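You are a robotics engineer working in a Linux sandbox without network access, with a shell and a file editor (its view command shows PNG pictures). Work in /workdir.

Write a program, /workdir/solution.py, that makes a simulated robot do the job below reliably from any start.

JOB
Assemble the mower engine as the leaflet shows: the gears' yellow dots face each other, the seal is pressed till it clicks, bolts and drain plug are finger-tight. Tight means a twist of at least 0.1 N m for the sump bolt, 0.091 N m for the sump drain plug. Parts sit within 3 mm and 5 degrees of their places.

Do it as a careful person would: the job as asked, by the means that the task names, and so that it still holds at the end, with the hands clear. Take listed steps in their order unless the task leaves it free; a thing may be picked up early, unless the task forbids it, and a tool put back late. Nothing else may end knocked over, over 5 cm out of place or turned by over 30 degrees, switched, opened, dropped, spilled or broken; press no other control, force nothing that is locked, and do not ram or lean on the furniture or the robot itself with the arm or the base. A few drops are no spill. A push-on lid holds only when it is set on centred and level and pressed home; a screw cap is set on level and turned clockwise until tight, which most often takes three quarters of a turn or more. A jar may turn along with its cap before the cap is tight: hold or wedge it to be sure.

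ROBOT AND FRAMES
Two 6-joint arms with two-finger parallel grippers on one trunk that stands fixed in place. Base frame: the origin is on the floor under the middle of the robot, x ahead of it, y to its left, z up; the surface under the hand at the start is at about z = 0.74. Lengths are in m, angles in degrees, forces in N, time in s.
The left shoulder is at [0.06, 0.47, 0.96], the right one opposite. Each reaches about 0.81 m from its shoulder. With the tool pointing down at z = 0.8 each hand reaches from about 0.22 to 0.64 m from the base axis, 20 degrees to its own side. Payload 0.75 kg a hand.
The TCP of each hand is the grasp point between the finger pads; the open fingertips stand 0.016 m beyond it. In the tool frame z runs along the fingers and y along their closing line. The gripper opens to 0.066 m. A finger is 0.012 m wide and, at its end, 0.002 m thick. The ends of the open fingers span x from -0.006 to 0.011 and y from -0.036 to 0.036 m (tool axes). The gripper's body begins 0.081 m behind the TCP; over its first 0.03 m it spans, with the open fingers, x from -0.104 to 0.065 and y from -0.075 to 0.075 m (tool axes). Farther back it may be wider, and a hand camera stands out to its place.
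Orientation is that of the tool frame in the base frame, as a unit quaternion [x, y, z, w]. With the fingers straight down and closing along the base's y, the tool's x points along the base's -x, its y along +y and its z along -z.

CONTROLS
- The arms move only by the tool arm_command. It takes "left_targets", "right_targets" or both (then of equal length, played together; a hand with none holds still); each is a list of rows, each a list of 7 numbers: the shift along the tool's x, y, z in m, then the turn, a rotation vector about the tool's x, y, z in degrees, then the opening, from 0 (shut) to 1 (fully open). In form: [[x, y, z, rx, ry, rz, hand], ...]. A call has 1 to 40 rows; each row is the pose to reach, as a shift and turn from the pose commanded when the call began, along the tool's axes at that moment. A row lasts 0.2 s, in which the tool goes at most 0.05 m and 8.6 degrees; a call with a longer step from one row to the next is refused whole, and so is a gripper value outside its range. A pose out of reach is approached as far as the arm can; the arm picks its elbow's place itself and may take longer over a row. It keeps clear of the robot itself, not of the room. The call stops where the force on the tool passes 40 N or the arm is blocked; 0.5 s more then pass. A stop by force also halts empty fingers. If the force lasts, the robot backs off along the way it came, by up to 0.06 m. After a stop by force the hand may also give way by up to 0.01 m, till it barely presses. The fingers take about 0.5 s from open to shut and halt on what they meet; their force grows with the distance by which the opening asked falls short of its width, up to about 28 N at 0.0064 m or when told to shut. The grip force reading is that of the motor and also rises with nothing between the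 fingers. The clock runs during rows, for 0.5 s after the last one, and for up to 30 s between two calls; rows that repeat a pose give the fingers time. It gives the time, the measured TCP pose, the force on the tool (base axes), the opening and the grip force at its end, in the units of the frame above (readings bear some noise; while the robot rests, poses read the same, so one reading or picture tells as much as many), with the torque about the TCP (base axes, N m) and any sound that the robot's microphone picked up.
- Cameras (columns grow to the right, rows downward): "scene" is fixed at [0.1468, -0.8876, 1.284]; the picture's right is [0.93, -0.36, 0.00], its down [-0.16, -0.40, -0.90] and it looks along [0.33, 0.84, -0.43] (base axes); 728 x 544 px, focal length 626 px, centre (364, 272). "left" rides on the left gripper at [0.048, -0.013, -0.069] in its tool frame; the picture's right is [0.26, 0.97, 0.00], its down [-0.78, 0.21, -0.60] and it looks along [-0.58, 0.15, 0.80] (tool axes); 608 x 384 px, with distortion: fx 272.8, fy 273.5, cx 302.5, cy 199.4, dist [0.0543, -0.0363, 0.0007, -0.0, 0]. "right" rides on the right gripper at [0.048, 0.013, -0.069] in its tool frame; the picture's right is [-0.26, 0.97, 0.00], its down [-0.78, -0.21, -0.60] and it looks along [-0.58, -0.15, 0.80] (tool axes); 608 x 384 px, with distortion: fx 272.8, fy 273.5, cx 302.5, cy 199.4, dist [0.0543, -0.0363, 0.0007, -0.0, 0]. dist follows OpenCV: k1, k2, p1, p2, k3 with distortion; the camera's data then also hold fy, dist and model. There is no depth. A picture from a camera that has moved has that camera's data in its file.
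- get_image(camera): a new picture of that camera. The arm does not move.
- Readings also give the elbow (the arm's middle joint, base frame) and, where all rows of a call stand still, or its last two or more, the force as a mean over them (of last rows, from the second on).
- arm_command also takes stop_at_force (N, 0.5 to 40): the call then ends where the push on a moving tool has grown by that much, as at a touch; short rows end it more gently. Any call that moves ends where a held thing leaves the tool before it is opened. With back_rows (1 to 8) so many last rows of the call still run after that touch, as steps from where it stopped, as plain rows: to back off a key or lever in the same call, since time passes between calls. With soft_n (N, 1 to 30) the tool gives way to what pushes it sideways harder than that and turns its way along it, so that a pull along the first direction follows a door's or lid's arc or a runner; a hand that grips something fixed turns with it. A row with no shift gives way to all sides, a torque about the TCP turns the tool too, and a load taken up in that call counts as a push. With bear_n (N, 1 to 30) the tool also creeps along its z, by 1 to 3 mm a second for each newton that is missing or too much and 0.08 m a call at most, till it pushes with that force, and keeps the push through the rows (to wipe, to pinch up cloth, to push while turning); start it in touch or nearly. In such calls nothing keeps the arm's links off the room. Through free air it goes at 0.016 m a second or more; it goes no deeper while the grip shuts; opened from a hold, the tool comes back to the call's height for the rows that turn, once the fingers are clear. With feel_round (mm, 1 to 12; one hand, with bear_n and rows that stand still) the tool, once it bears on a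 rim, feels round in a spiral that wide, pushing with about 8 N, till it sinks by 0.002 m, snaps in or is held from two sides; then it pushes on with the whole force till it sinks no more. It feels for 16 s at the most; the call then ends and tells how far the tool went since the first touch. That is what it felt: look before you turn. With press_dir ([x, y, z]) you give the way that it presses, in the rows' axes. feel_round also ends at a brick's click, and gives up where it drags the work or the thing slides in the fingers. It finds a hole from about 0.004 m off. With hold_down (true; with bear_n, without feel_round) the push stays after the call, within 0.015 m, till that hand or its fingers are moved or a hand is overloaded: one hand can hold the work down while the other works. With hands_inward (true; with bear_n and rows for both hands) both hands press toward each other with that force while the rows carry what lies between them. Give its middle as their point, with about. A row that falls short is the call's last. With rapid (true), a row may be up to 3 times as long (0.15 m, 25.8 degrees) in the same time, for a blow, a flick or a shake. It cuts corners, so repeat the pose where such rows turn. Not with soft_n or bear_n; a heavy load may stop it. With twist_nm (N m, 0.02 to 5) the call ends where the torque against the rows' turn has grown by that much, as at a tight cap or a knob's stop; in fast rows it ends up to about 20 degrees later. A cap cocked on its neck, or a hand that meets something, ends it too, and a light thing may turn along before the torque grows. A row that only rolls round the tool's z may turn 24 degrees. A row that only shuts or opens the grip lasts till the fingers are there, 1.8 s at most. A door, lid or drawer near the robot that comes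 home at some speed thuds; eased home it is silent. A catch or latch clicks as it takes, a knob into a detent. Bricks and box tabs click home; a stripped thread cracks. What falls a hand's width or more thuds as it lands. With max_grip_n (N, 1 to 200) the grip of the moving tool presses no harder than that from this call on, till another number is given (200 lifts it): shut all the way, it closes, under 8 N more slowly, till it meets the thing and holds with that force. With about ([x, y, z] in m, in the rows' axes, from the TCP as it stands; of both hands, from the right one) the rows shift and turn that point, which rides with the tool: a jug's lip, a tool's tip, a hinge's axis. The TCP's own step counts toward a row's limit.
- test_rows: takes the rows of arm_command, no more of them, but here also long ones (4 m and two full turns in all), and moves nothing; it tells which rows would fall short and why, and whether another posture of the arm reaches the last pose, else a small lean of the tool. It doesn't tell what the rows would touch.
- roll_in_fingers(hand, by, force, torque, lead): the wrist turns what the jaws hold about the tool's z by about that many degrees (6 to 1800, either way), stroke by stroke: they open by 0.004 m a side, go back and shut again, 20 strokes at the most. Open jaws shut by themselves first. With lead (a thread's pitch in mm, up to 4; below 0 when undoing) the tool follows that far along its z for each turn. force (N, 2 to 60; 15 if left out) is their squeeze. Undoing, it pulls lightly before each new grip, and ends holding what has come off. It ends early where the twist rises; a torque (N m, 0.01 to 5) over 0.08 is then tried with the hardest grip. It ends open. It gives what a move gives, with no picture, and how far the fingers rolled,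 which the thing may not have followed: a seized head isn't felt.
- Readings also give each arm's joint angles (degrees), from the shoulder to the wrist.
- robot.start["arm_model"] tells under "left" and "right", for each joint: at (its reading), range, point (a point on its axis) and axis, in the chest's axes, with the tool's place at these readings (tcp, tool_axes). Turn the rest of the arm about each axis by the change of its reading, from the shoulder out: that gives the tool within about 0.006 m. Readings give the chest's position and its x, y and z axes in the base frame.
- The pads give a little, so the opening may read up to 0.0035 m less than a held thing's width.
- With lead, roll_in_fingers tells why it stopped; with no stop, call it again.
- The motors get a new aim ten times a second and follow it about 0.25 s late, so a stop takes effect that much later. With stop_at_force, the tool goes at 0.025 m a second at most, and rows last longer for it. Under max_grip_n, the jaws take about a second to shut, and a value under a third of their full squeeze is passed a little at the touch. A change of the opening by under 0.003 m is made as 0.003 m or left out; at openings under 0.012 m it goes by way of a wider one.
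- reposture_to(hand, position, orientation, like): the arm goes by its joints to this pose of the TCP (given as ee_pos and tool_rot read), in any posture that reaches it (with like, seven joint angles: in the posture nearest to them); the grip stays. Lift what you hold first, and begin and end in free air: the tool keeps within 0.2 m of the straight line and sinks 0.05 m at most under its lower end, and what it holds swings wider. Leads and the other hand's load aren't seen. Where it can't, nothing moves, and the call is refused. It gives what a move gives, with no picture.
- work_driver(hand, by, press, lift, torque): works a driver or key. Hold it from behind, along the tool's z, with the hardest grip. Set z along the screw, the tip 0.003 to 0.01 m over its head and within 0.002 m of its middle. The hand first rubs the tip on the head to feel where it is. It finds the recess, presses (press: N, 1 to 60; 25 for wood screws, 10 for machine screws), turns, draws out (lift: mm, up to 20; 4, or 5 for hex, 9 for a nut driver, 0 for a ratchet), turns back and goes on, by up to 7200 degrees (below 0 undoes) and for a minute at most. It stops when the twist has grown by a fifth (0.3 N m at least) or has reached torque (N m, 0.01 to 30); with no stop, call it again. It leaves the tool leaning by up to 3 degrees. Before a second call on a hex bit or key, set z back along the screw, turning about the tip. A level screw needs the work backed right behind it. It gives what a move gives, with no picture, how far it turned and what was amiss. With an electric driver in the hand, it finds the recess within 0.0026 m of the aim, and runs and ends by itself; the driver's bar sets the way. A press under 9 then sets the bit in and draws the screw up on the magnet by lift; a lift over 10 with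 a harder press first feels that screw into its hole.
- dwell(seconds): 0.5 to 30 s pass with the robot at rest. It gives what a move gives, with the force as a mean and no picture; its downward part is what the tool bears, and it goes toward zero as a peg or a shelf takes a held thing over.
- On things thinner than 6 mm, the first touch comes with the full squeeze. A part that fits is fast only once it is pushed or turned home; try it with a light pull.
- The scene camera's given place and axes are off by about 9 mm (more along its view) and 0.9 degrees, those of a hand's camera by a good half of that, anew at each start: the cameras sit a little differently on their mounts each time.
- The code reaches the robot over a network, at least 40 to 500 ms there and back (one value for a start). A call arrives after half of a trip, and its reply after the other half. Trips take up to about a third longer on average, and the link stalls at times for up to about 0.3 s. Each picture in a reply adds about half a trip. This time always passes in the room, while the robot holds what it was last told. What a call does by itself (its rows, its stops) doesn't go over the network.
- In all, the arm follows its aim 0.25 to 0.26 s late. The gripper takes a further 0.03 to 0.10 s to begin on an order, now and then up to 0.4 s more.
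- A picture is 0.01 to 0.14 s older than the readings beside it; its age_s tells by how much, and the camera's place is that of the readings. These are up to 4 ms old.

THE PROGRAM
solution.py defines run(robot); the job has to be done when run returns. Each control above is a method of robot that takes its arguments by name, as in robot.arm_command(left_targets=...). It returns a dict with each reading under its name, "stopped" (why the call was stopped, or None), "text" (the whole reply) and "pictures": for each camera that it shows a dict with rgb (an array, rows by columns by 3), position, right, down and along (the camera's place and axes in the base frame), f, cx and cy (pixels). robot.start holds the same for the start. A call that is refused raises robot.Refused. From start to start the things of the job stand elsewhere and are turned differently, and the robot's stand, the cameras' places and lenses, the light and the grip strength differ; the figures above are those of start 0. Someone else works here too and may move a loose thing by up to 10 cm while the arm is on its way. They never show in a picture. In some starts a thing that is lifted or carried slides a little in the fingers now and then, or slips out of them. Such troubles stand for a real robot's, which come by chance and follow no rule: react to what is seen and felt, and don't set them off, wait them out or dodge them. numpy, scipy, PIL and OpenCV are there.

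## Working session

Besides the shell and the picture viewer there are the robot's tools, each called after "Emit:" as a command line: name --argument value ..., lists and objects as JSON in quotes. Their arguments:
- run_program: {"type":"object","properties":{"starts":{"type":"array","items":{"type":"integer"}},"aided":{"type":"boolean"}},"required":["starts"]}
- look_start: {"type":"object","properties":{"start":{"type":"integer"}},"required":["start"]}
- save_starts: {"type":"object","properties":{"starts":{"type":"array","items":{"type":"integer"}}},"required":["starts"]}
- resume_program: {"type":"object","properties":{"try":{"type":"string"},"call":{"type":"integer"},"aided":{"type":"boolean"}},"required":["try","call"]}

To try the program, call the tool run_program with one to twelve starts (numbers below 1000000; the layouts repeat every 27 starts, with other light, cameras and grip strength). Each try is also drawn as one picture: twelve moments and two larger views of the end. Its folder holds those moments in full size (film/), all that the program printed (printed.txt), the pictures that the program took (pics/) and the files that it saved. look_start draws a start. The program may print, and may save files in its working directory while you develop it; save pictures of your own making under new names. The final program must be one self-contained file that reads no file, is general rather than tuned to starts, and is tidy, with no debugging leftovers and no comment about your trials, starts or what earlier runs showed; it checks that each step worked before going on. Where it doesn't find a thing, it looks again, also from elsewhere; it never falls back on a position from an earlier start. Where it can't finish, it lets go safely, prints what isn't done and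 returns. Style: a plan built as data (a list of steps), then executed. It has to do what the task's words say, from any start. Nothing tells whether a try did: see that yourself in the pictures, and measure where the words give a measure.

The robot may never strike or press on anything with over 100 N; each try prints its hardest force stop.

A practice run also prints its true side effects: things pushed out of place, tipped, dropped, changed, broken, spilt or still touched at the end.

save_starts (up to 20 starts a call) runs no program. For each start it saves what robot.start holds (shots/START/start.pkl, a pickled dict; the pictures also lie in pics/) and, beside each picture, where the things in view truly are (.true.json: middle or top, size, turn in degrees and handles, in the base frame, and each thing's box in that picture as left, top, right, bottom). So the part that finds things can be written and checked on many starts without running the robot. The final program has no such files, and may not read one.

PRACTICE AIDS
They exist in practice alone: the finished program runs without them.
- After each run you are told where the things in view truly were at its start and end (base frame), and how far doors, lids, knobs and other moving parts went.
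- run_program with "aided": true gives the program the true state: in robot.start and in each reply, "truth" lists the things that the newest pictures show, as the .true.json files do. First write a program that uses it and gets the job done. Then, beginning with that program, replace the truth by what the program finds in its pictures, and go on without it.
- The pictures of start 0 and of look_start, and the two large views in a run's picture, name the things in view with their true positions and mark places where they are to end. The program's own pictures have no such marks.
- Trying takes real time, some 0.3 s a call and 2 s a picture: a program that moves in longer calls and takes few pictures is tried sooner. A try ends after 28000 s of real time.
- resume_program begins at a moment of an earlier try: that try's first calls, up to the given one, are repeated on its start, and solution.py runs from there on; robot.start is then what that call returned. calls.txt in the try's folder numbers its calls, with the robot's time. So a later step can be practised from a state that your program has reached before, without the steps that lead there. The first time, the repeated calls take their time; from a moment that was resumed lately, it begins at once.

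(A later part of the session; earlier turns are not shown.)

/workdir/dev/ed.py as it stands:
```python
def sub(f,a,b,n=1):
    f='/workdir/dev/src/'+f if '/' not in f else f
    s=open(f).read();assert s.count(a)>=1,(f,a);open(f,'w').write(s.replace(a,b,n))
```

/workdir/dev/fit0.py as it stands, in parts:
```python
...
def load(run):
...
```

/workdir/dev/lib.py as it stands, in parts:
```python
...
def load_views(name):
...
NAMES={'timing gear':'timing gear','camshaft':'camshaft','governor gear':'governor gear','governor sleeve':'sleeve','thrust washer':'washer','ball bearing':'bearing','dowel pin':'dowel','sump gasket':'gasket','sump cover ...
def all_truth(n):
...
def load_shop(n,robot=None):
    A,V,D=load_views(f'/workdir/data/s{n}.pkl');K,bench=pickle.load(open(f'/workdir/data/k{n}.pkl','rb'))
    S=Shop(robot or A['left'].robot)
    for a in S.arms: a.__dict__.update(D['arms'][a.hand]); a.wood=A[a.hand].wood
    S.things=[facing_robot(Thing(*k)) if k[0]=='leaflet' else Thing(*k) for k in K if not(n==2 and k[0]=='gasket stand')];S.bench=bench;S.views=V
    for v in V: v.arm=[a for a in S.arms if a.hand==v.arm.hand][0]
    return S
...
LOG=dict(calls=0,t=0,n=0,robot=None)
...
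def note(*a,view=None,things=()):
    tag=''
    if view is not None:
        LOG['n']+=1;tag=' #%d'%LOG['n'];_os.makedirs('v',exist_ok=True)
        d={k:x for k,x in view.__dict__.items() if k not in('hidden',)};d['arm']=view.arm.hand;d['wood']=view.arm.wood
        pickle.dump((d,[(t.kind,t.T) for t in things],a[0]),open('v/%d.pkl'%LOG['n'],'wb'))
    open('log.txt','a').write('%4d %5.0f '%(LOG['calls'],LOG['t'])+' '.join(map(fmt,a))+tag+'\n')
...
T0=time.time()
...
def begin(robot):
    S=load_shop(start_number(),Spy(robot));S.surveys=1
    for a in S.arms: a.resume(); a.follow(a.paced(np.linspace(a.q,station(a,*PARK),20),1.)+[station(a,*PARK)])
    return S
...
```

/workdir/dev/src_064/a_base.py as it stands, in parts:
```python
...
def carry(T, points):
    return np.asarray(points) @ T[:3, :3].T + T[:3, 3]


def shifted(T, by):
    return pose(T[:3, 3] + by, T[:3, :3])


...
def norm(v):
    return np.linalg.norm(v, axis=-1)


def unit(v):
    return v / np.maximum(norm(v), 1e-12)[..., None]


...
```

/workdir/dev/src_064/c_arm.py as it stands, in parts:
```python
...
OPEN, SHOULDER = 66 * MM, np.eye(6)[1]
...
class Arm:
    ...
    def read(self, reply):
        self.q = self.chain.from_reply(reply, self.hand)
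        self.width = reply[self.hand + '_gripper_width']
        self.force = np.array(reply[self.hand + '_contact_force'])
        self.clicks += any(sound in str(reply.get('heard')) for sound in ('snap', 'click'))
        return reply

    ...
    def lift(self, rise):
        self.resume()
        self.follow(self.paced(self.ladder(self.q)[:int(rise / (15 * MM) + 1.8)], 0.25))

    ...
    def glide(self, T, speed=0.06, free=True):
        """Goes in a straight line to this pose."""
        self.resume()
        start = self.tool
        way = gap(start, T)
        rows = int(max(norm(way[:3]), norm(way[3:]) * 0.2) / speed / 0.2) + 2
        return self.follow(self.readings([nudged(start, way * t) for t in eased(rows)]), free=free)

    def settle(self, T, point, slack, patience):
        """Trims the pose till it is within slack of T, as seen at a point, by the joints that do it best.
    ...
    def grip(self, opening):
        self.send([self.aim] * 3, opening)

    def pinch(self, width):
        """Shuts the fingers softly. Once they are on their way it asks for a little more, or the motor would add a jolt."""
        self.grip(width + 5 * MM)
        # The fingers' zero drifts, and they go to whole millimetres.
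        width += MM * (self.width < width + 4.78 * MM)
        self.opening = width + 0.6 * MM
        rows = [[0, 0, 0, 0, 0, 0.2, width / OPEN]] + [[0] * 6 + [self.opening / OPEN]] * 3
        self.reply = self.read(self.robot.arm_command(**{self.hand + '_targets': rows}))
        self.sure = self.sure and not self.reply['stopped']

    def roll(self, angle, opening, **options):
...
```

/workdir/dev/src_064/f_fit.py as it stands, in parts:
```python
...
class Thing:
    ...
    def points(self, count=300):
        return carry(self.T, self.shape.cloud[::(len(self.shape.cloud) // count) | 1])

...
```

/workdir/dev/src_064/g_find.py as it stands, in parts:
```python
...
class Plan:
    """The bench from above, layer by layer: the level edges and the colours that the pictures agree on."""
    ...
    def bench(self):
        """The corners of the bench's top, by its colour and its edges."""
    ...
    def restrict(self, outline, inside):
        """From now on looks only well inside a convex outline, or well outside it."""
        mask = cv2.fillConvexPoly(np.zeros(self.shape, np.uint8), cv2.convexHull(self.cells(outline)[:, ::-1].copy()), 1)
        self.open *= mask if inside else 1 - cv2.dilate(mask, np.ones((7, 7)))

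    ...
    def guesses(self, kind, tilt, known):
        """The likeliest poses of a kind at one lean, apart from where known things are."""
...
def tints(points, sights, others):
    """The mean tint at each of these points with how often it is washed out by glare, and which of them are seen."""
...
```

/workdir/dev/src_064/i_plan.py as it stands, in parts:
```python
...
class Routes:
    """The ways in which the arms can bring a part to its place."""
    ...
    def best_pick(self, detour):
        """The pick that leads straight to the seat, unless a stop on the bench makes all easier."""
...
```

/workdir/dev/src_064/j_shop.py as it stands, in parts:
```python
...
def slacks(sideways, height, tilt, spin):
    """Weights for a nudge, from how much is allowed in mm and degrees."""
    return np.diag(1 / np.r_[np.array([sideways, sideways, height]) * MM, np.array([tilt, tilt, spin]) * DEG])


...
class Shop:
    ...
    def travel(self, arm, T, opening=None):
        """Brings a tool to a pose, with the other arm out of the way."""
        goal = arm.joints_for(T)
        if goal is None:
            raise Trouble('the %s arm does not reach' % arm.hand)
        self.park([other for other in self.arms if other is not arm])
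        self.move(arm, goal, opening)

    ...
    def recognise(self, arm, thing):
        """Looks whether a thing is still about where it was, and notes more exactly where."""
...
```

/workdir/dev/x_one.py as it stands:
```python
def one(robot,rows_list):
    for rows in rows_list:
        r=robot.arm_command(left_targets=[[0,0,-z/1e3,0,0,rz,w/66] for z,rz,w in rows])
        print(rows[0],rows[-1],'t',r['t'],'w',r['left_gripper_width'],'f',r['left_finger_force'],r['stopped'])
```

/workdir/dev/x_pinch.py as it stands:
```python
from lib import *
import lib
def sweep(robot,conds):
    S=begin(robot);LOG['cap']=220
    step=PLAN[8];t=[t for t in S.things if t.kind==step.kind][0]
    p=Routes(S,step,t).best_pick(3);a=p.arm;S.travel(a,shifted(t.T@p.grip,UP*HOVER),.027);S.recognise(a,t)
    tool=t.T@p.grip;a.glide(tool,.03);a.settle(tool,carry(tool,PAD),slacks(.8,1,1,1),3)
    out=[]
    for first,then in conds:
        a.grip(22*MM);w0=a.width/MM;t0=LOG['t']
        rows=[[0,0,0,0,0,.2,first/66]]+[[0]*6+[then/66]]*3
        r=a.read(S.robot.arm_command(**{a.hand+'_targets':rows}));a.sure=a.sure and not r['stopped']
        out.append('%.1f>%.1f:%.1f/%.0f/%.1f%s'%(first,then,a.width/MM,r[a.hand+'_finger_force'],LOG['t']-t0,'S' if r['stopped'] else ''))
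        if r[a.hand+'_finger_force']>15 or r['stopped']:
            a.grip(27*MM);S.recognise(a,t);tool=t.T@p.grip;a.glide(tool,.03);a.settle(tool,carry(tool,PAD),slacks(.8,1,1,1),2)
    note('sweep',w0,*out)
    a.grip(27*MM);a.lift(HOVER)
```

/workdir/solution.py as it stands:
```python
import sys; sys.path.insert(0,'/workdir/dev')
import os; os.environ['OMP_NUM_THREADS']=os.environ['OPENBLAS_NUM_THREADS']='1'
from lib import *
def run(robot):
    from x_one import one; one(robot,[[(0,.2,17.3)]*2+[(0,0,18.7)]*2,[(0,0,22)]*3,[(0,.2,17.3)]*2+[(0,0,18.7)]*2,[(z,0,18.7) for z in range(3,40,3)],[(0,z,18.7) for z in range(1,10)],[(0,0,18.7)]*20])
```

```bash
cd /workdir/dev; python - <<'X'
from ed import sub
sub('c_arm.py','''        """Shuts the fingers softly. Once they are on their way it asks for a little more, or the motor would add a jolt."""
        self.grip(width + 5 * MM)
        # The fingers' zero drifts, and they go to whole millimetres.
        width += MM * (self.width < width + 4.78 * MM)
        self.opening = width + 0.6 * MM
        rows = [[0, 0, 0, 0, 0, 0.2, width / OPEN]] + [[0] * 6 + [self.opening / OPEN]] * 3
        self.reply = self.read(self.robot.arm_command(**{self.hand + '_targets': rows}))
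        self.sure = self.sure and not self.reply['stopped']
''','''        """Shuts the fingers softly. Once they are there it asks for a little more, too little for them to move, so that the motor adds no force."""
        for _ in range(3):
            self.grip(width + 5 * MM)
            # The fingers' zero drifts, and they go to whole millimetres.
            first = width + (1.3 if self.width < width + 4.78 * MM else 0.3) * MM
            self.opening = width + 1.7 * MM
            rows = [[0, 0, 0, 0, 0, turn, asked / OPEN] for turn, asked in ((0.2, first), (0.2, first), (0, self.opening), (0, self.opening))]
            self.reply = self.read(self.robot.arm_command(**{self.hand + '_targets': rows}))
            self.sure = self.sure and not self.reply['stopped']
            if self.width < width + 1.45 * MM:
                return
''')
X
cat >> x_pinch.py <<'X'
def real(robot):
    S=begin(robot);LOG['cap']=260
    step=PLAN[8];t=[t for t in S.things if t.kind==step.kind][0];T0=t.T.copy()
    p=Routes(S,step,t).best_pick(3);a=p.arm;S.travel(a,shifted(t.T@p.grip,UP*HOVER),.031);S.recognise(a,t)
    out=[]
    for j in range(6):
        tool=t.T@p.grip;a.glide(tool,.03);a.settle(tool,carry(tool,PAD),slacks(.8,1,1,1),2)
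        for k in range(4):
            c=LOG['calls'];a.pinch(17*MM);out.append('%.1f/%.1f%s'%(a.width/MM,a.reply[a.hand+'_finger_force'],'x%d'%((LOG['calls']-c)//2) if LOG['calls']-c>2 else ''))
        a.grip(27*MM);S.recognise(a,t)
    note('sweep',*out);a.lift(HOVER)
X
./sol.sh "from x_pinch import real; real(robot)"
python - <<'X'
import pickle,numpy as np
np.set_printoptions(precision=2,suppress=True,linewidth=200)
R=pickle.load(open('/workdir/data/tints.pkl','rb'))
for k,v in R.items():
    v=np.array(v);g=v[v[:,1]>.7]
    print(k,len(v),len(g),'mean',g[:,2:6].mean(0),'sd',g[:,2:6].std(0),'min',g[:,2:4].min(0),'max',g[:,2:4].max(0),'colour p5',np.percentile(g[:,9],[0,5,25]).round(2),'edge p',np.percentile(g[:,8],[0,5,25,50]).round(2))
    for r in v[np.argsort(v[:,1])][:5]: print('   ',int(r[0]),r[1:])
X
```

```text
camshaft 42 42 mean [-0.24 -0.28 -0.19  0.  ] sd [0.01 0.02 0.24 0.  ] min [-0.26 -0.33] max [-0.18 -0.2 ] colour p5 [0.77 0.8  0.89] edge p [0.47 0.49 0.52 0.55]
    32 [ 0.85 -0.23 -0.26 -0.45  0.    0.55 -0.47  0.47  0.94]
    109 [ 0.85 -0.26 -0.27 -0.01  0.    0.49 -0.3   0.5   0.92]
    19 [ 0.87 -0.24 -0.27 -0.36  0.    0.72 -0.34  0.48  0.96]
    28 [ 0.88 -0.25 -0.3  -0.07  0.    0.49 -0.3   0.53  0.88]
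    29 [ 0.89 -0.24 -0.27 -0.29  0.    0.6  -0.57  0.49  0.92]
timing gear 40 40 mean [-0.25 -0.3   0.12  0.  ] sd [0.02 0.03 0.27 0.  ] min [-0.3 -0.4] max [-0.22 -0.24] colour p5 [0.45 0.66 0.83] edge p [0.46 0.48 0.52 0.54]
    34 [ 0.82 -0.23 -0.29 -0.58  0.    0.62 -0.18  0.46  0.85]
    32 [ 0.84 -0.23 -0.26 -0.29  0.    0.59 -0.14  0.46  0.89]
    52 [ 0.87 -0.25 -0.3   0.53  0.    0.32 -0.29  0.48  0.91]
    40 [ 0.87 -0.3  -0.4   0.39  0.    0.36 -0.07  0.51  0.45]
    8 [ 0.87 -0.25 -0.33  0.03  0.    0.5  -0.31  0.48  0.74]
seal 42 42 mean [-0.22 -0.28 -0.27  0.  ] sd [0.02 0.04 0.35 0.  ] min [-0.28 -0.36] max [-0.16 -0.18] colour p5 [0.67 0.73 0.88] edge p [0.73 0.74 0.82 0.85]
    32 [ 0.84 -0.16 -0.19 -1.17  0.    0.67 -0.37  0.73  0.73]
    42 [ 0.85 -0.21 -0.26 -0.87  0.    0.58  0.08  0.73  0.93]
    37 [ 0.86 -0.19 -0.23 -0.84  0.    0.61 -0.21  0.74  0.87]
    52 [ 0.91 -0.2  -0.27 -0.75  0.    0.51 -0.6   0.78  0.9 ]
    108 [ 0.91 -0.23 -0.31 -0.3   0.    0.44 -0.18  0.78  0.88]
governor gear 42 41 mean [-0.24 -0.21  0.84  0.27] sd [0.03 0.05 0.22 0.36] min [-0.31 -0.35] max [-0.2  -0.14] colour p5 [0.69 0.73 0.83] edge p [0.32 0.36 0.4  0.44]
    14 [ 0.63 -0.21 -0.15  0.63  0.    0.61  0.12  0.28  0.57]
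    42 [ 0.71 -0.27 -0.25  0.69  0.8   0.31 -0.21  0.32  0.96]
    37 [ 0.8  -0.24 -0.24  1.03  0.5   0.33 -0.22  0.36  0.97]
    32 [ 0.81 -0.2  -0.16  0.73  0.    0.36 -0.38  0.36  0.76]
    49 [ 0.84 -0.26 -0.25  0.99  0.    0.38 -0.25  0.38  0.96]
bolt 168 168 mean [-0.23 -0.26  0.21  0.01] sd [0.02 0.03 0.32 0.04] min [-0.3  -0.37] max [-0.17 -0.15] colour p5 [0.62 0.77 0.9 ] edge p [0.47 0.49 0.53 0.55]
    44 [ 0.75 -0.23 -0.24 -0.24  0.    0.62  0.07  0.48  0.94]
    42 [ 0.79 -0.19 -0.2  -0.75  0.    0.68 -0.21  0.47  0.79]
    34 [ 0.82 -0.22 -0.26 -0.24  0.    0.64 -0.26  0.47  0.91]
    108 [ 0.84 -0.25 -0.29  0.09  0.    0.59  0.01  0.49  0.9 ]
    34 [ 0.84 -0.23 -0.27 -0.07  0.    0.56 -0.03  0.49  0.95]
dowel 84 84 mean [-0.23 -0.28 -0.    0.  ] sd [0.02 0.04 0.34 0.  ] min [-0.3 -0.4] max [-0.16 -0.08] colour p5 [0.39 0.68 0.9 ] edge p [0.47 0.53 0.61 0.64]
    109 [ 0.71 -0.19 -0.22  0.13  0.    0.56  0.06  0.49  0.9 ]
    28 [ 0.73 -0.24 -0.28 -0.28  0.    0.67 -0.21  0.47  0.95]
    109 [ 0.76 -0.22 -0.21 -0.14  0.    0.66 -0.21  0.49  0.9 ]
    1 [ 0.8  -0.22 -0.26 -0.6   0.    0.66 -0.21  0.52  0.96]
    12 [ 0.82 -0.22 -0.26 -0.72  0.    0.67 -0.34  0.53  0.96]
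```

Emit:
run_program --starts '[123,8,19,129]'

```text
start 123: the program ran to its end; ended at 227 s after 140 calls; force stops 0; side effects: en gasket broken; picture: runs/069_start123/film.png
truly, at the start (base frame, m): timing gear middle [0.314, 0.118, 0.747], turned -176.0 degrees; camshaft middle [0.575, -0.094, 0.778], turned -120.0 degrees; governor gear middle [0.313, -0.214, 0.749], turned 164.0 degrees; governor sleeve middle [0.394, -0.058, 0.749], turned -141.0 degrees; thrust washer middle [0.67, -0.311, 0.741], turned -1.0 degrees; ball bearing middle [0.365, -0.142, 0.746], turned 162.0 degrees; dowel pin middle [0.502, -0.316, 0.75], turned 87.0 degrees; dowel pin middle [0.439, -0.076, 0.75], turned -130.0 degrees; sump gasket middle [0.398, 0.389, 0.755], turned -97.0 degrees; sump cover middle [0.652, 0.433, 0.76], turned 40.0 degrees; drive pulley middle [0.354, -0.306, 0.751], turned 75.0 degrees; oil seal middle [0.577, 0.075, 0.744], turned -122.0 degrees; sump drain plug middle [0.502, -0.366, 0.75], turned -92.0 degrees; sump bolt middle [0.639, 0.082, 0.746], turned -49.0 degrees; sump bolt middle [0.614, 0.0, 0.747], turned -14.0 degrees; sump bolt middle [0.677, -0.214, 0.747], turned -138.0 degrees
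truly, at the end (base frame, m): timing gear middle [0.314, 0.118, 0.747], turned -176.0 degrees; camshaft middle [0.575, -0.094, 0.778], turned -120.0 degrees; governor gear middle [0.313, -0.214, 0.749], turned 164.0 degrees; governor sleeve middle [0.394, -0.058, 0.749], turned -141.0 degrees; thrust washer middle [0.67, -0.311, 0.741], turned -1.0 degrees; ball bearing middle [0.365, -0.142, 0.746], turned 162.0 degrees; dowel pin middle [0.502, -0.316, 0.75], turned 87.0 degrees; dowel pin middle [0.439, -0.076, 0.75], turned -130.0 degrees; sump gasket middle [0.401, 0.39, 0.755], turned -95.0 degrees; sump cover middle [0.652, 0.433, 0.76], turned 40.0 degrees; drive pulley middle [0.354, -0.306, 0.751], turned 75.0 degrees; oil seal middle [0.577, 0.075, 0.744], turned -122.0 degrees; sump drain plug middle [0.502, -0.366, 0.75], turned -92.0 degrees; sump bolt middle [0.639, 0.082, 0.746], turned -49.0 degrees; sump bolt middle [0.677, -0.214, 0.747], turned -138.0 degrees; sump bolt middle [0.623, -0.261, 0.747], turned -80.0 degrees

start 8: the program ran to its end; ended at 124 s after 91 calls; force stops 0; side effects: en gasket broken; picture: runs/069_start8/film.png
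truly, at the start (base frame, m): timing gear middle [0.502, -0.3, 0.747], turned -29.0 degrees; camshaft middle [0.606, 0.061, 0.778], turned 91.0 degrees; governor gear middle [0.325, 0.194, 0.749], turned 80.0 degrees; governor sleeve middle [0.432, -0.123, 0.749], turned 92.0 degrees; thrust washer middle [0.355, -0.007, 0.741], turned -42.0 degrees; ball bearing middle [0.446, -0.048, 0.746], turned 5.0 degrees; dowel pin middle [0.362, -0.124, 0.75], turned 36.0 degrees; dowel pin middle [0.317, 0.076, 0.75], turned 60.0 degrees; sump gasket middle [0.425, 0.47, 0.755], turned -94.0 degrees; sump cover middle [0.67, 0.49, 0.76], turned 131.0 degrees; drive pulley middle [0.327, -0.307, 0.751], turned -166.0 degrees; oil seal middle [0.353, 0.026, 0.745], turned -2.0 degrees; sump drain plug middle [0.354, -0.178, 0.75], turned 174.0 degrees; sump bolt middle [0.426, 0.038, 0.747], turned -27.0 degrees; sump bolt middle [0.615, 0.225, 0.747], turned 92.0 degrees; sump bolt middle [0.308, -0.151, 0.747], turned 95.0 degrees
truly, at the end (base frame, m): timing gear middle [0.502, -0.3, 0.747], turned -29.0 degrees; camshaft middle [0.606, 0.061, 0.778], turned 91.0 degrees; governor gear middle [0.325, 0.194, 0.749], turned 80.0 degrees; governor sleeve middle [0.432, -0.123, 0.749], turned 92.0 degrees; thrust washer middle [0.355, -0.007, 0.741], turned -42.0 degrees; ball bearing middle [0.446, -0.048, 0.746], turned 5.0 degrees; dowel pin middle [0.362, -0.124, 0.75], turned 36.0 degrees; dowel pin middle [0.317, 0.076, 0.75], turned 60.0 degrees; sump gasket middle [0.436, 0.471, 0.755], turned -88.0 degrees; sump cover middle [0.67, 0.49, 0.76], turned 131.0 degrees; drive pulley middle [0.327, -0.307, 0.751], turned -166.0 degrees; oil seal middle [0.353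, 0.026, 0.745], turned -2.0 degrees; sump drain plug middle [0.354, -0.178, 0.75], turned 174.0 degrees; sump bolt middle [0.308, -0.151, 0.747], turned 95.0 degrees; gasket rest middle [0.426, 0.466, 0.747], turned -94.0 degrees; washer rest middle [0.435, -0.235, 0.746], turned -90.0 degrees

start 19: the program ran to its end; ended at 140 s after 82 calls; force stops 0; side effects: none; picture: runs/069_start19/film.png
truly, at the start (base frame, m): timing gear middle [0.618, -0.257, 0.747], turned 175.0 degrees; camshaft middle [0.716, -0.349, 0.778], turned -129.0 degrees; governor gear middle [0.411, -0.219, 0.749], turned 62.0 degrees; governor sleeve middle [0.322, -0.151, 0.749], turned 139.0 degrees; thrust washer middle [0.408, -0.112, 0.753], turned -151.0 degrees; ball bearing middle [0.409, -0.119, 0.746], turned -88.0 degrees; dowel pin middle [0.586, -0.149, 0.75], turned -93.0 degrees; dowel pin middle [0.381, -0.053, 0.75], turned -140.0 degrees; sump gasket middle [0.393, 0.276, 0.755], turned -88.0 degrees; sump cover middle [0.613, 0.363, 0.76], turned 163.0 degrees; drive pulley middle [0.362, -0.36, 0.751], turned 66.0 degrees; oil seal middle [0.296, -0.033, 0.744], turned 105.0 degrees; sump bolt middle [0.294, -0.271, 0.746], turned 87.0 degrees; sump bolt middle [0.501, -0.089, 0.746], turned -62.0 degrees; sump bolt middle [0.426, -0.282, 0.747], turned 24.0 degrees; sump bolt middle [0.608, -0.034, 0.747], turned 122.0 degrees
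truly, at the end (base frame, m): timing gear middle [0.618, -0.257, 0.747], turned 175.0 degrees; camshaft middle [0.716, -0.349, 0.778], turned -129.0 degrees; governor gear middle [0.411, -0.219, 0.749], turned 62.0 degrees; governor sleeve middle [0.322, -0.151, 0.749], turned 139.0 degrees; thrust washer middle [0.408, -0.112, 0.753], turned -151.0 degrees; ball bearing middle [0.409, -0.119, 0.746], turned -88.0 degrees; dowel pin middle [0.586, -0.149, 0.75], turned -93.0 degrees; dowel pin middle [0.381, -0.053, 0.75], turned -140.0 degrees; sump gasket middle [0.396, 0.289, 0.755], turned -80.0 degrees; sump cover middle [0.613, 0.363, 0.76], turned 163.0 degrees; drive pulley middle [0.362, -0.36, 0.751], turned 66.0 degrees; oil seal middle [0.296, -0.033, 0.744], turned 105.0 degrees; sump bolt middle [0.294, -0.271, 0.746], turned 87.0 degrees; sump bolt middle [0.501, -0.089, 0.746], turned -62.0 degrees; sump bolt middle [0.426, -0.282, 0.747], turned 24.0 degrees; sump bolt middle [0.608, -0.034, 0.747], turned 122.0 degrees

start 129: the program ran to its end; ended at 105 s after 76 calls; force stops 0; side effects: none; picture: runs/069_start129/film.png
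truly, at the start (base frame, m): timing gear middle [0.326, 0.133, 0.747], turned -81.0 degrees; camshaft middle [0.608, -0.072, 0.778], turned -93.0 degrees; governor gear middle [0.356, -0.25, 0.749], turned 85.0 degrees; governor sleeve middle [0.457, -0.137, 0.749], turned -143.0 degrees; thrust washer middle [0.429, -0.199, 0.753], turned -149.0 degrees; ball bearing middle [0.423, -0.182, 0.746], turned -91.0 degrees; dowel pin middle [0.31, 0.055, 0.75], turned -141.0 degrees; dowel pin middle [0.299, -0.205, 0.75], turned -10.0 degrees; sump gasket middle [0.403, 0.326, 0.755], turned -119.0 degrees; sump cover middle [0.713, 0.369, 0.76], turned -49.0 degrees; drive pulley middle [0.368, -0.344, 0.751], turned 118.0 degrees; oil seal middle [0.354, -0.153, 0.744], turned 87.0 degrees; sump drain plug middle [0.664, -0.335, 0.75], turned 164.0 degrees; sump bolt middle [0.578, 0.017, 0.747], turned -134.0 degrees; sump bolt middle [0.491, -0.069, 0.746], turned -85.0 degrees; sump bolt middle [0.602, -0.169, 0.747], turned -123.0 degrees
truly, at the end (base frame, m): timing gear middle [0.326, 0.133, 0.747], turned -81.0 degrees; camshaft middle [0.608, -0.072, 0.778], turned -93.0 degrees; governor gear middle [0.356, -0.25, 0.749], turned 85.0 degrees; governor sleeve middle [0.457, -0.137, 0.749], turned -143.0 degrees; thrust washer middle [0.429, -0.199, 0.753], turned -149.0 degrees; ball bearing middle [0.423, -0.182, 0.746], turned -91.0 degrees; dowel pin middle [0.31, 0.055, 0.75], turned -141.0 degrees; dowel pin middle [0.299, -0.205, 0.75], turned -10.0 degrees; sump gasket middle [0.411, 0.326, 0.755], turned -115.0 degrees; sump cover middle [0.713, 0.369, 0.76], turned -49.0 degrees; drive pulley middle [0.368, -0.344, 0.751], turned 118.0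 degrees; oil seal middle [0.354, -0.153, 0.744], turned 87.0 degrees; sump drain plug middle [0.664, -0.335, 0.75], turned 164.0 degrees; sump bolt middle [0.578, 0.017, 0.747], turned -134.0 degrees; sump bolt middle [0.491, -0.069, 0.746], turned -85.0 degrees; sump bolt middle [0.602, -0.169, 0.747], turned -123.0 degrees
```

```bash
cd /workdir/runs; for s in 123 8 19 129; do echo "$s $(grep 'sweep\|STOP' 069_start$s/log.txt | cut -c12-)"; done; awk '/^--- /{n=$2} n>=10&&n<=40' 069_start123/texts.txt | grep -i -- '---\|^t:\|left_gripper\|left_finger' | tr '\n' ' ' | sed 's/---/\n/g; s/arm_command//g; s/left_gripper_width/w/g; s/left_finger_force/f/g' | tr '\n' '|'
```

```text
123 sweep 18.2/3.2 17.8/6.9 18.5/0.0x3 18.5/0.2x3 18.5/0.0x3 18.5/0.0x3 18.5/0.0x3 18.9/0.1x3 18.9/0.2x3 18.9/0.1x3 18.9/0.1x3 18.9/0.2x3 18.9/0.1x3 18.9/0.0x3 18.9/0.0x3 17.8/0.1x2 17.8/0.3 17.8/0.1 17.8/0.1 17.8/0.1 18.2/1.0 17.8/6.8 18.5/0.0x3 18.5/0.0x3
8 sweep 17.7/8.7 17.7/8.1 17.7/8.0 17.7/7.8 17.7/7.9 17.7/8.1 17.7/8.3 17.7/8.8 17.7/8.5 17.7/8.2 17.7/8.1 17.7/8.0 17.7/7.6 17.7/7.6 17.7/7.8 17.7/7.6 18.5/0.0x3 18.5/0.1x3 18.7/0.0x3 17.7/8.3 17.9/8.3 17.7/7.9 17.7/8.8 17.7/8.5
19 sweep 18.0/3.1 18.0/3.5 18.0/3.6 18.0/3.5 18.0/2.8 18.0/3.4 18.0/3.4 17.1/0.1 18.0/3.7 18.0/2.9 18.0/2.7 18.0/3.4 18.0/3.1 18.0/3.3 18.0/3.6 18.0/3.8 18.0/3.1 18.0/3.8 18.0/3.3 18.0/3.6 18.0/3.3 18.0/3.5 18.0/3.8 18.0/3.4
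129 sweep 17.9/3.4 17.9/3.2 17.9/3.0 18.2/3.6 17.9/2.9 17.9/3.1 17.9/2.8 17.9/2.8 17.9/3.2 17.9/3.4 17.9/3.2 17.9/4.1 17.9/3.4 17.9/3.7 17.9/3.1 17.9/2.4 17.9/3.3 17.9/2.3 17.9/3.1 17.9/3.5 17.9/2.9 17.9/3.1 17.9/3.4 17.9/2.9
| 10  t: 20.5 w: 0.022 f: 0.1 | 11  t: 22.2 w: 0.0182 f: 3.2 | 12  t: 23.8 w: 0.022 f: 0.0 | 13  t: 25.5 w: 0.0178 f: 6.9 | 14  t: 27.2 w: 0.0217 f: 0.0 | 15  t: 29.0 w: 0.0185 f: 0.0 | 16  t: 30.5 w: 0.0217 f: 0.1 | 17  t: 32.2 w: 0.0185 f: 0.0 | 18  t: 33.7 w: 0.0217 f: 0.2 | 19  t: 35.4 w: 0.0185 f: 0.0 | 20  t: 36.9 w: 0.0217 f: 0.1 | 21  t: 38.6 w: 0.0185 f: 0.1 | 22  t: 40.1 w: 0.0217 f: 0.1 | 23  t: 41.9 w: 0.0185 f: 0.1 | 24  t: 43.4 w: 0.0217 f: 0.1 | 25  t: 45.1 w: 0.0185 f: 0.2 | 26  t: 46.8 w: 0.0266 f: 0.1 | 27 get_image | 28  t: 48.8 w: 0.0266 f: 0.2 | 29  t: 49.9 w: 0.0266 f: 0.0 | 30  t: 51.4 w: 0.0217 f: 0.0 | 31  t: 53.1 w: 0.0185 f: 0.0 | 32  t: 54.6 w: 0.0217 f: 0.0 | 33  t: 56.3 w: 0.0185 f: 0.1 | 34  t: 57.9 w: 0.0217 f: 0.0 | 35  t: 59.6 w: 0.0185 f: 0.0 | 36  t: 61.2 w: 0.0217 f: 0.0 | 37  t: 62.9 w: 0.0185 f: 0.0 | 38  t: 64.4 w: 0.0217 f: 0.0 | 39  t: 66.1 w: 0.0185 f: 0.0 | 40  t: 67.7 w: 0.0217 f: 0.0 
```

```bash
cd /workdir/runs; ls -d 058*; cat 058_start19/solution.py | tail -2; cut -c1-420 058_start19/log.txt | grep -v "recognise\|measure" | head -12; for s in 19 8 129; do awk '/^--- /{n=$2} n>=8&&n<=60' 069_start$s/texts.txt | grep -i -- 'left_gripper' | awk '{printf "%.1f ",$2*1000}'; echo; done; grep -n "shut" 055_start19/log.txt | sed -n 8,14p | cut -c1-60
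```

```text
058_start11
058_start19
058_start29
058_start48
def run(robot):
    import x_soft4; x_soft4.soft(robot)
  12    18 empty 21:20.9|20.9 17:17.1|17.1 22:22.0|22.0 18:18.0|18.0 20:20.0|20.0 16:15.9|15.9 21:20.9|20.9 17:17.1|17.1
  31    52 trial 18.3/1.2>1.0 d1
  40    65 trial 18.3/0.0>0.8 d2
  50    80 trial 18.3/0.4>0.2 d2
  59    94 trial 18.3/0.1>0.2 d2
31.0 22.0 18.0 22.0 18.0 22.0 18.0 22.0 18.0 27.0 27.0 27.0 22.0 18.0 22.0 18.0 22.0 18.0 22.0 17.1 27.0 27.0 27.0 27.0 22.0 18.0 22.0 18.0 22.0 18.0 22.0 18.0 27.0 27.0 27.0 27.0 22.0 18.0 22.0 18.0 22.0 18.0 22.0 18.0 27.0 27.0 27.0 27.0 22.0 
30.9 30.9 21.9 17.7 21.8 17.7 21.8 17.7 21.8 17.7 26.7 26.7 21.8 17.7 21.8 17.7 21.8 17.7 21.8 17.7 26.7 26.7 26.7 26.7 21.8 17.7 21.8 17.7 21.8 17.7 21.8 17.7 26.7 26.7 21.8 17.7 21.8 17.7 21.8 17.7 21.8 17.7 26.5 26.5 21.6 18.5 21.6 18.5 21.6 
30.9 22.1 17.9 22.1 17.9 22.1 17.9 22.1 18.2 27.0 27.0 22.1 17.9 22.1 17.9 22.1 17.9 22.1 17.9 27.0 27.0 22.1 17.9 22.1 17.9 22.1 17.9 22.1 17.9 27.0 27.0 22.1 17.9 22.1 17.9 22.1 17.9 22.1 17.9 27.0 27.0 27.0 22.1 17.9 22.1 17.9 22.1 17.9 22.1 
177: 640  1547 shut 42.00 32.80 [-0.7 0.0 0.5 0.0 -0.5 -0.4]
186: 659  1590 shut 42.90 32.60 [0.0 0.0 1.0 0.0 -0.0 -0.2]
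234: 726  1718 shut 8.40 33.20 [-0.4 0.0 -0.0 -0.0 -0.8 0.0]
243: 747  1760 shut 8.40 33.00 [-0.1 0.0 -0.5 0.0 0.1 0.1]
284: 818  1895 shut 8.40 32.80 [0.2 0.0 1.2 -0.0 0.9 0.0]
323: 883  2022 shut 18.00 5.10 [-1.3 -0.0 -2.5 -0.0 -0.9 0.1
337: 908  2071 shut 45.80 33.00 [0.3 0.0 0.1 -0.0 0.0 0.1]
```

```bash
cd /workdir/dev; python - <<'X'
from ed import sub
sub('c_arm.py','''            first = width + (1.3 if self.width < width + 4.78 * MM else 0.3) * MM
            self.opening = width + 1.7 * MM
            rows = [[0, 0, 0, 0, 0, turn, asked / OPEN] for turn, asked in ((0.2, first), (0.2, first), (0, self.opening), (0, self.opening))]
''','''            first, self.opening = width + MM * (self.width < width + 4.78 * MM), width + 1.7 * MM
            rows = [[0, 0, 0, 0, 0, 0.2, first / OPEN]] + [[0] * 6 + [self.opening / OPEN]] * 3
''')
sub('c_arm.py','if self.width < width + 1.45 * MM:','if self.width < width + 1.38 * MM:')
sub('c_arm.py','Once they are there it asks for a little more, too little for them to move, so that the motor adds no force.','Once they are on their way it asks for more, but too little to move them, so that the motor adds no force.')
X
cat > t_gear.py <<'X'
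"""rank of the true spot among the coarse guesses, for a kind: t_gear.py kind N.."""
import lib
from lib import *
kind=sys.argv[1]
for n in map(int,sys.argv[2:]):
    A,V,D=load_views(f'/workdir/data/s{n}.pkl');K,bench=pickle.load(open(f'/workdir/data/k{n}.pkl','rb'));K=[Thing(*k) for k in K]
    order=list(LOOKS);known=[k for k in K if order.index(k.kind)<order.index(kind)]
    own=[k.middle for k in K if k.kind==kind] or [np.array(e['centre']) for e in all_truth(n) if NAMES[e['name']]==kind]
    P=Plan(V,(0.2,-0.7),(.72,1.4));P.restrict(bench+unit(bench-bench.mean(0))*12*MM,True);P.restrict([k for k in K if k.kind=='leaflet'][0].points(20000),False)
    t=time.time();G=list(itertools.islice(P.guesses(kind,0,known),60))
    print(n,[next((i for i,g in enumerate(G) if norm((g.middle-p)[:2])<8*MM),None) for p in own],[tuple(np.round(p[:2],2)) for p in own] if 0 else '',len(G),'t%.1f'%(time.time()-t),flush=True)
X
(OMP_NUM_THREADS=1 python t_gear.py 'timing gear' 109 128 40 34 32 52 8 108 118 122 123 129 134 0 1 2 3 > /tmp/gear.txt 2>&1 &); grep -n "timing gear" -A14 src/e_shapes.py | head -60
```

```text
251:        'timing gear': Shape(23).lathe(tube(11.2, 19.5, 0, 14), shown=False).line(teeth(26, 19.5), 14)
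252-                                .bore(11.2, (0, 0), 14).line(circle(2.7, (16.6, 0)), 14).done(),
253-        'sleeve': Shape(8).lathe([(3.2, 0), (5.9, 0), (6.05, 17), (0, 17), (0, 14), (3.2, 14)]).done(),
254-        'washer': Shape(19).lathe(tube(11.4, 17.85, 0, 1.8), shown=False).line(circle(11.4), 1.8).line(circle(17.85), 1.8).done(),
255-        'bearing': Shape(23).lathe(tube(11.15, 22, 0, 12)).line(circle(14.2), 12).line(circle(19.05), 12).done(),
256-        'dowel': Shape(7).lathe([(0, 0), (3.9, 0), (5, 1.5), (5, 18.5), (3.9, 20), (0, 20)]).done(),
257-        'seal': Shape(19).lathe([(11.3, 0), (17, 0), (17.9, 1), (17.9, 7.5), (17.5, 8), (12.5, 8), (11.3, 5)]).line(circle(14.25), 8).line(circle(16.25), 8).done(),
258-        'pulley': Shape(29).lathe([(9.15, 0), (27, 0), (27, 2), (20, 11), (27, 18.5), (27, 20), (14, 20), (14, 22.9), (9.15, 22.9)]).done(),
259-        'plug': Shape(12).lathe([(0, 0), (4.5, 0), (6, 3), (6, 8.6), (10.3, 8.6), (10.3, 10.2), (0, 10.2)])
260-                         .prism(hexagon(16), 10.2, 19.8, shown='top corners foot').done(),
261-        'bolt': Shape(11).lathe([(0, 0), (2.7, 0), (4.05, 3), (4.05, 16.8), (3.75, 16.9), (3.75, 37.9), (8.5, 37.9), (8.5, 39.3), (0, 39.3)])
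262-                         .prism(hexagon(13), 39.3, 49, shown='top corners').done(),
263-    }
264-
265-
```

Emit:
run_program --starts '[123,8,19]'

```text
start 123: the program ran to its end; ended at 124 s after 77 calls; force stops 0; side effects: none; picture: runs/070_start123/film.png
truly, at the start (base frame, m): timing gear middle [0.314, 0.118, 0.747], turned -176.0 degrees; camshaft middle [0.575, -0.094, 0.778], turned -120.0 degrees; governor gear middle [0.313, -0.214, 0.749], turned 164.0 degrees; governor sleeve middle [0.394, -0.058, 0.749], turned -141.0 degrees; thrust washer middle [0.67, -0.311, 0.741], turned -1.0 degrees; ball bearing middle [0.365, -0.142, 0.746], turned 162.0 degrees; dowel pin middle [0.502, -0.316, 0.75], turned 87.0 degrees; dowel pin middle [0.439, -0.076, 0.75], turned -130.0 degrees; sump gasket middle [0.398, 0.389, 0.755], turned -97.0 degrees; sump cover middle [0.652, 0.433, 0.76], turned 40.0 degrees; drive pulley middle [0.354, -0.306, 0.751], turned 75.0 degrees; oil seal middle [0.577, 0.075, 0.744], turned -122.0 degrees; sump drain plug middle [0.502, -0.366, 0.75], turned -92.0 degrees; sump bolt middle [0.639, 0.082, 0.746], turned -49.0 degrees; sump bolt middle [0.614, 0.0, 0.747], turned -14.0 degrees; sump bolt middle [0.677, -0.214, 0.747], turned -138.0 degrees
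truly, at the end (base frame, m): timing gear middle [0.314, 0.118, 0.747], turned -176.0 degrees; camshaft middle [0.575, -0.094, 0.778], turned -120.0 degrees; governor gear middle [0.313, -0.214, 0.749], turned 164.0 degrees; governor sleeve middle [0.394, -0.058, 0.749], turned -141.0 degrees; thrust washer middle [0.67, -0.311, 0.741], turned -1.0 degrees; ball bearing middle [0.365, -0.142, 0.746], turned 162.0 degrees; dowel pin middle [0.502, -0.316, 0.75], turned 87.0 degrees; dowel pin middle [0.439, -0.076, 0.75], turned -130.0 degrees; sump gasket middle [0.404, 0.39, 0.755], turned -93.0 degrees; sump cover middle [0.652, 0.433, 0.76], turned 40.0 degrees; drive pulley middle [0.354, -0.306, 0.751], turned 75.0 degrees; oil seal middle [0.577, 0.075, 0.744], turned -122.0 degrees; sump drain plug middle [0.502, -0.366, 0.75], turned -92.0 degrees; sump bolt middle [0.639, 0.082, 0.746], turned -49.0 degrees; sump bolt middle [0.677, -0.214, 0.747], turned -138.0 degrees; sump bolt middle [0.623, -0.261, 0.747], turned -80.0 degrees

start 8: the program ran to its end; ended at 109 s after 82 calls; force stops 0; side effects: none; picture: runs/070_start8/film.png
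truly, at the start (base frame, m): timing gear middle [0.502, -0.3, 0.747], turned -29.0 degrees; camshaft middle [0.606, 0.061, 0.778], turned 91.0 degrees; governor gear middle [0.325, 0.194, 0.749], turned 80.0 degrees; governor sleeve middle [0.432, -0.123, 0.749], turned 92.0 degrees; thrust washer middle [0.355, -0.007, 0.741], turned -42.0 degrees; ball bearing middle [0.446, -0.048, 0.746], turned 5.0 degrees; dowel pin middle [0.362, -0.124, 0.75], turned 36.0 degrees; dowel pin middle [0.317, 0.076, 0.75], turned 60.0 degrees; sump gasket middle [0.425, 0.47, 0.755], turned -94.0 degrees; sump cover middle [0.67, 0.49, 0.76], turned 131.0 degrees; drive pulley middle [0.327, -0.307, 0.751], turned -166.0 degrees; oil seal middle [0.353, 0.026, 0.745], turned -2.0 degrees; sump drain plug middle [0.354, -0.178, 0.75], turned 174.0 degrees; sump bolt middle [0.426, 0.038, 0.747], turned -27.0 degrees; sump bolt middle [0.615, 0.225, 0.747], turned 92.0 degrees; sump bolt middle [0.308, -0.151, 0.747], turned 95.0 degrees
truly, at the end (base frame, m): timing gear middle [0.502, -0.3, 0.747], turned -29.0 degrees; camshaft middle [0.606, 0.061, 0.778], turned 91.0 degrees; governor gear middle [0.325, 0.194, 0.749], turned 80.0 degrees; governor sleeve middle [0.432, -0.123, 0.749], turned 92.0 degrees; thrust washer middle [0.355, -0.007, 0.741], turned -42.0 degrees; ball bearing middle [0.446, -0.048, 0.746], turned 5.0 degrees; dowel pin middle [0.362, -0.124, 0.75], turned 36.0 degrees; dowel pin middle [0.317, 0.076, 0.75], turned 60.0 degrees; sump gasket middle [0.435, 0.471, 0.755], turned -88.0 degrees; sump cover middle [0.67, 0.49, 0.76], turned 131.0 degrees; drive pulley middle [0.327, -0.307, 0.751], turned -166.0 degrees; oil seal middle [0.353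, 0.026, 0.745], turned -2.0 degrees; sump drain plug middle [0.354, -0.178, 0.75], turned 174.0 degrees; sump bolt middle [0.308, -0.151, 0.747], turned 95.0 degrees; gasket rest middle [0.426, 0.465, 0.747], turned -93.0 degrees; washer rest middle [0.435, -0.235, 0.746], turned -90.0 degrees

start 19: the program ran to its end; ended at 139 s after 81 calls; force stops 0; side effects: none; picture: runs/070_start19/film.png
truly, at the start (base frame, m): timing gear middle [0.618, -0.257, 0.747], turned 175.0 degrees; camshaft middle [0.716, -0.349, 0.778], turned -129.0 degrees; governor gear middle [0.411, -0.219, 0.749], turned 62.0 degrees; governor sleeve middle [0.322, -0.151, 0.749], turned 139.0 degrees; thrust washer middle [0.408, -0.112, 0.753], turned -151.0 degrees; ball bearing middle [0.409, -0.119, 0.746], turned -88.0 degrees; dowel pin middle [0.586, -0.149, 0.75], turned -93.0 degrees; dowel pin middle [0.381, -0.053, 0.75], turned -140.0 degrees; sump gasket middle [0.393, 0.276, 0.755], turned -88.0 degrees; sump cover middle [0.613, 0.363, 0.76], turned 163.0 degrees; drive pulley middle [0.362, -0.36, 0.751], turned 66.0 degrees; oil seal middle [0.296, -0.033, 0.744], turned 105.0 degrees; sump bolt middle [0.294, -0.271, 0.746], turned 87.0 degrees; sump bolt middle [0.501, -0.089, 0.746], turned -62.0 degrees; sump bolt middle [0.426, -0.282, 0.747], turned 24.0 degrees; sump bolt middle [0.608, -0.034, 0.747], turned 122.0 degrees
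truly, at the end (base frame, m): timing gear middle [0.618, -0.257, 0.747], turned 175.0 degrees; camshaft middle [0.716, -0.349, 0.778], turned -129.0 degrees; governor gear middle [0.411, -0.219, 0.749], turned 62.0 degrees; governor sleeve middle [0.322, -0.151, 0.749], turned 139.0 degrees; thrust washer middle [0.408, -0.112, 0.753], turned -151.0 degrees; ball bearing middle [0.409, -0.119, 0.746], turned -88.0 degrees; dowel pin middle [0.586, -0.149, 0.75], turned -93.0 degrees; dowel pin middle [0.381, -0.053, 0.75], turned -140.0 degrees; sump gasket middle [0.402, 0.279, 0.755], turned -83.0 degrees; sump cover middle [0.613, 0.363, 0.76], turned 163.0 degrees; drive pulley middle [0.362, -0.36, 0.751], turned 66.0 degrees; oil seal middle [0.296, -0.033, 0.744], turned 105.0 degrees; sump bolt middle [0.294, -0.271, 0.746], turned 87.0 degrees; sump bolt middle [0.501, -0.089, 0.746], turned -62.0 degrees; sump bolt middle [0.426, -0.282, 0.747], turned 24.0 degrees; sump bolt middle [0.608, -0.034, 0.747], turned 122.0 degrees
```

```bash
cd /workdir/runs; for s in 123 8 19; do echo "$s $(grep 'sweep\|STOP' 070_start$s/log.txt | cut -c12-)"; done; cat /tmp/gear.txt
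```

```text
123 sweep 18.2/3.2 18.2/2.7 18.2/2.4 17.8/2.5 18.2/2.9 18.2/2.5 17.8/3.2 17.8/2.4 18.2/2.6 18.2/3.2 18.2/2.9 18.2/2.6 18.2/3.5 18.2/2.9 18.2/2.2 17.1/0.0 18.2/3.0 18.2/3.2 18.2/2.6 18.2/2.8 18.2/3.1 18.2/2.3 17.1/0.1 17.1/0.0
8 sweep 18.0/3.5 18.0/3.4 18.0/3.3 18.0/3.1 18.0/3.2 18.0/3.4 18.0/3.2 18.0/2.8 18.0/3.2 18.0/3.4 18.0/3.3 18.0/2.9 18.0/3.6 18.0/3.0 18.0/3.0 18.0/2.9 18.0/3.1 18.0/3.0 18.0/3.1 18.0/3.0 18.0/2.8 18.0/2.9 18.0/3.1 18.0/3.6x2
19 sweep 18.0/3.4 18.0/3.4 18.0/3.1x2 18.0/3.4 18.0/3.7 18.0/3.4 18.0/3.5 18.0/3.8 18.0/3.5 18.0/4.0 18.0/2.9 18.0/2.7 18.0/3.9 18.0/3.3 18.0/3.2 18.0/3.2 18.0/3.4 18.0/3.4 18.0/3.2 18.0/3.2 18.0/3.4 18.0/3.4 18.0/3.4 18.0/3.9
109 [38]  60 t1.7
128 [17]  60 t1.6
40 [3]  60 t1.6
34 [0]  60 t1.6
32 [0]  60 t1.6
52 [0]  60 t1.6
8 [0]  60 t1.6
108 [0]  60 t1.6
118 [0]  60 t2.0
122 [0]  60 t2.1
123 [0]  60 t2.0
129 [0]  60 t2.2
134 [0]  60 t2.1
0 [0]  60 t1.9
1 [0]  60 t1.9
2 [0]  60 t2.7
3 [0]  60 t2.2
```

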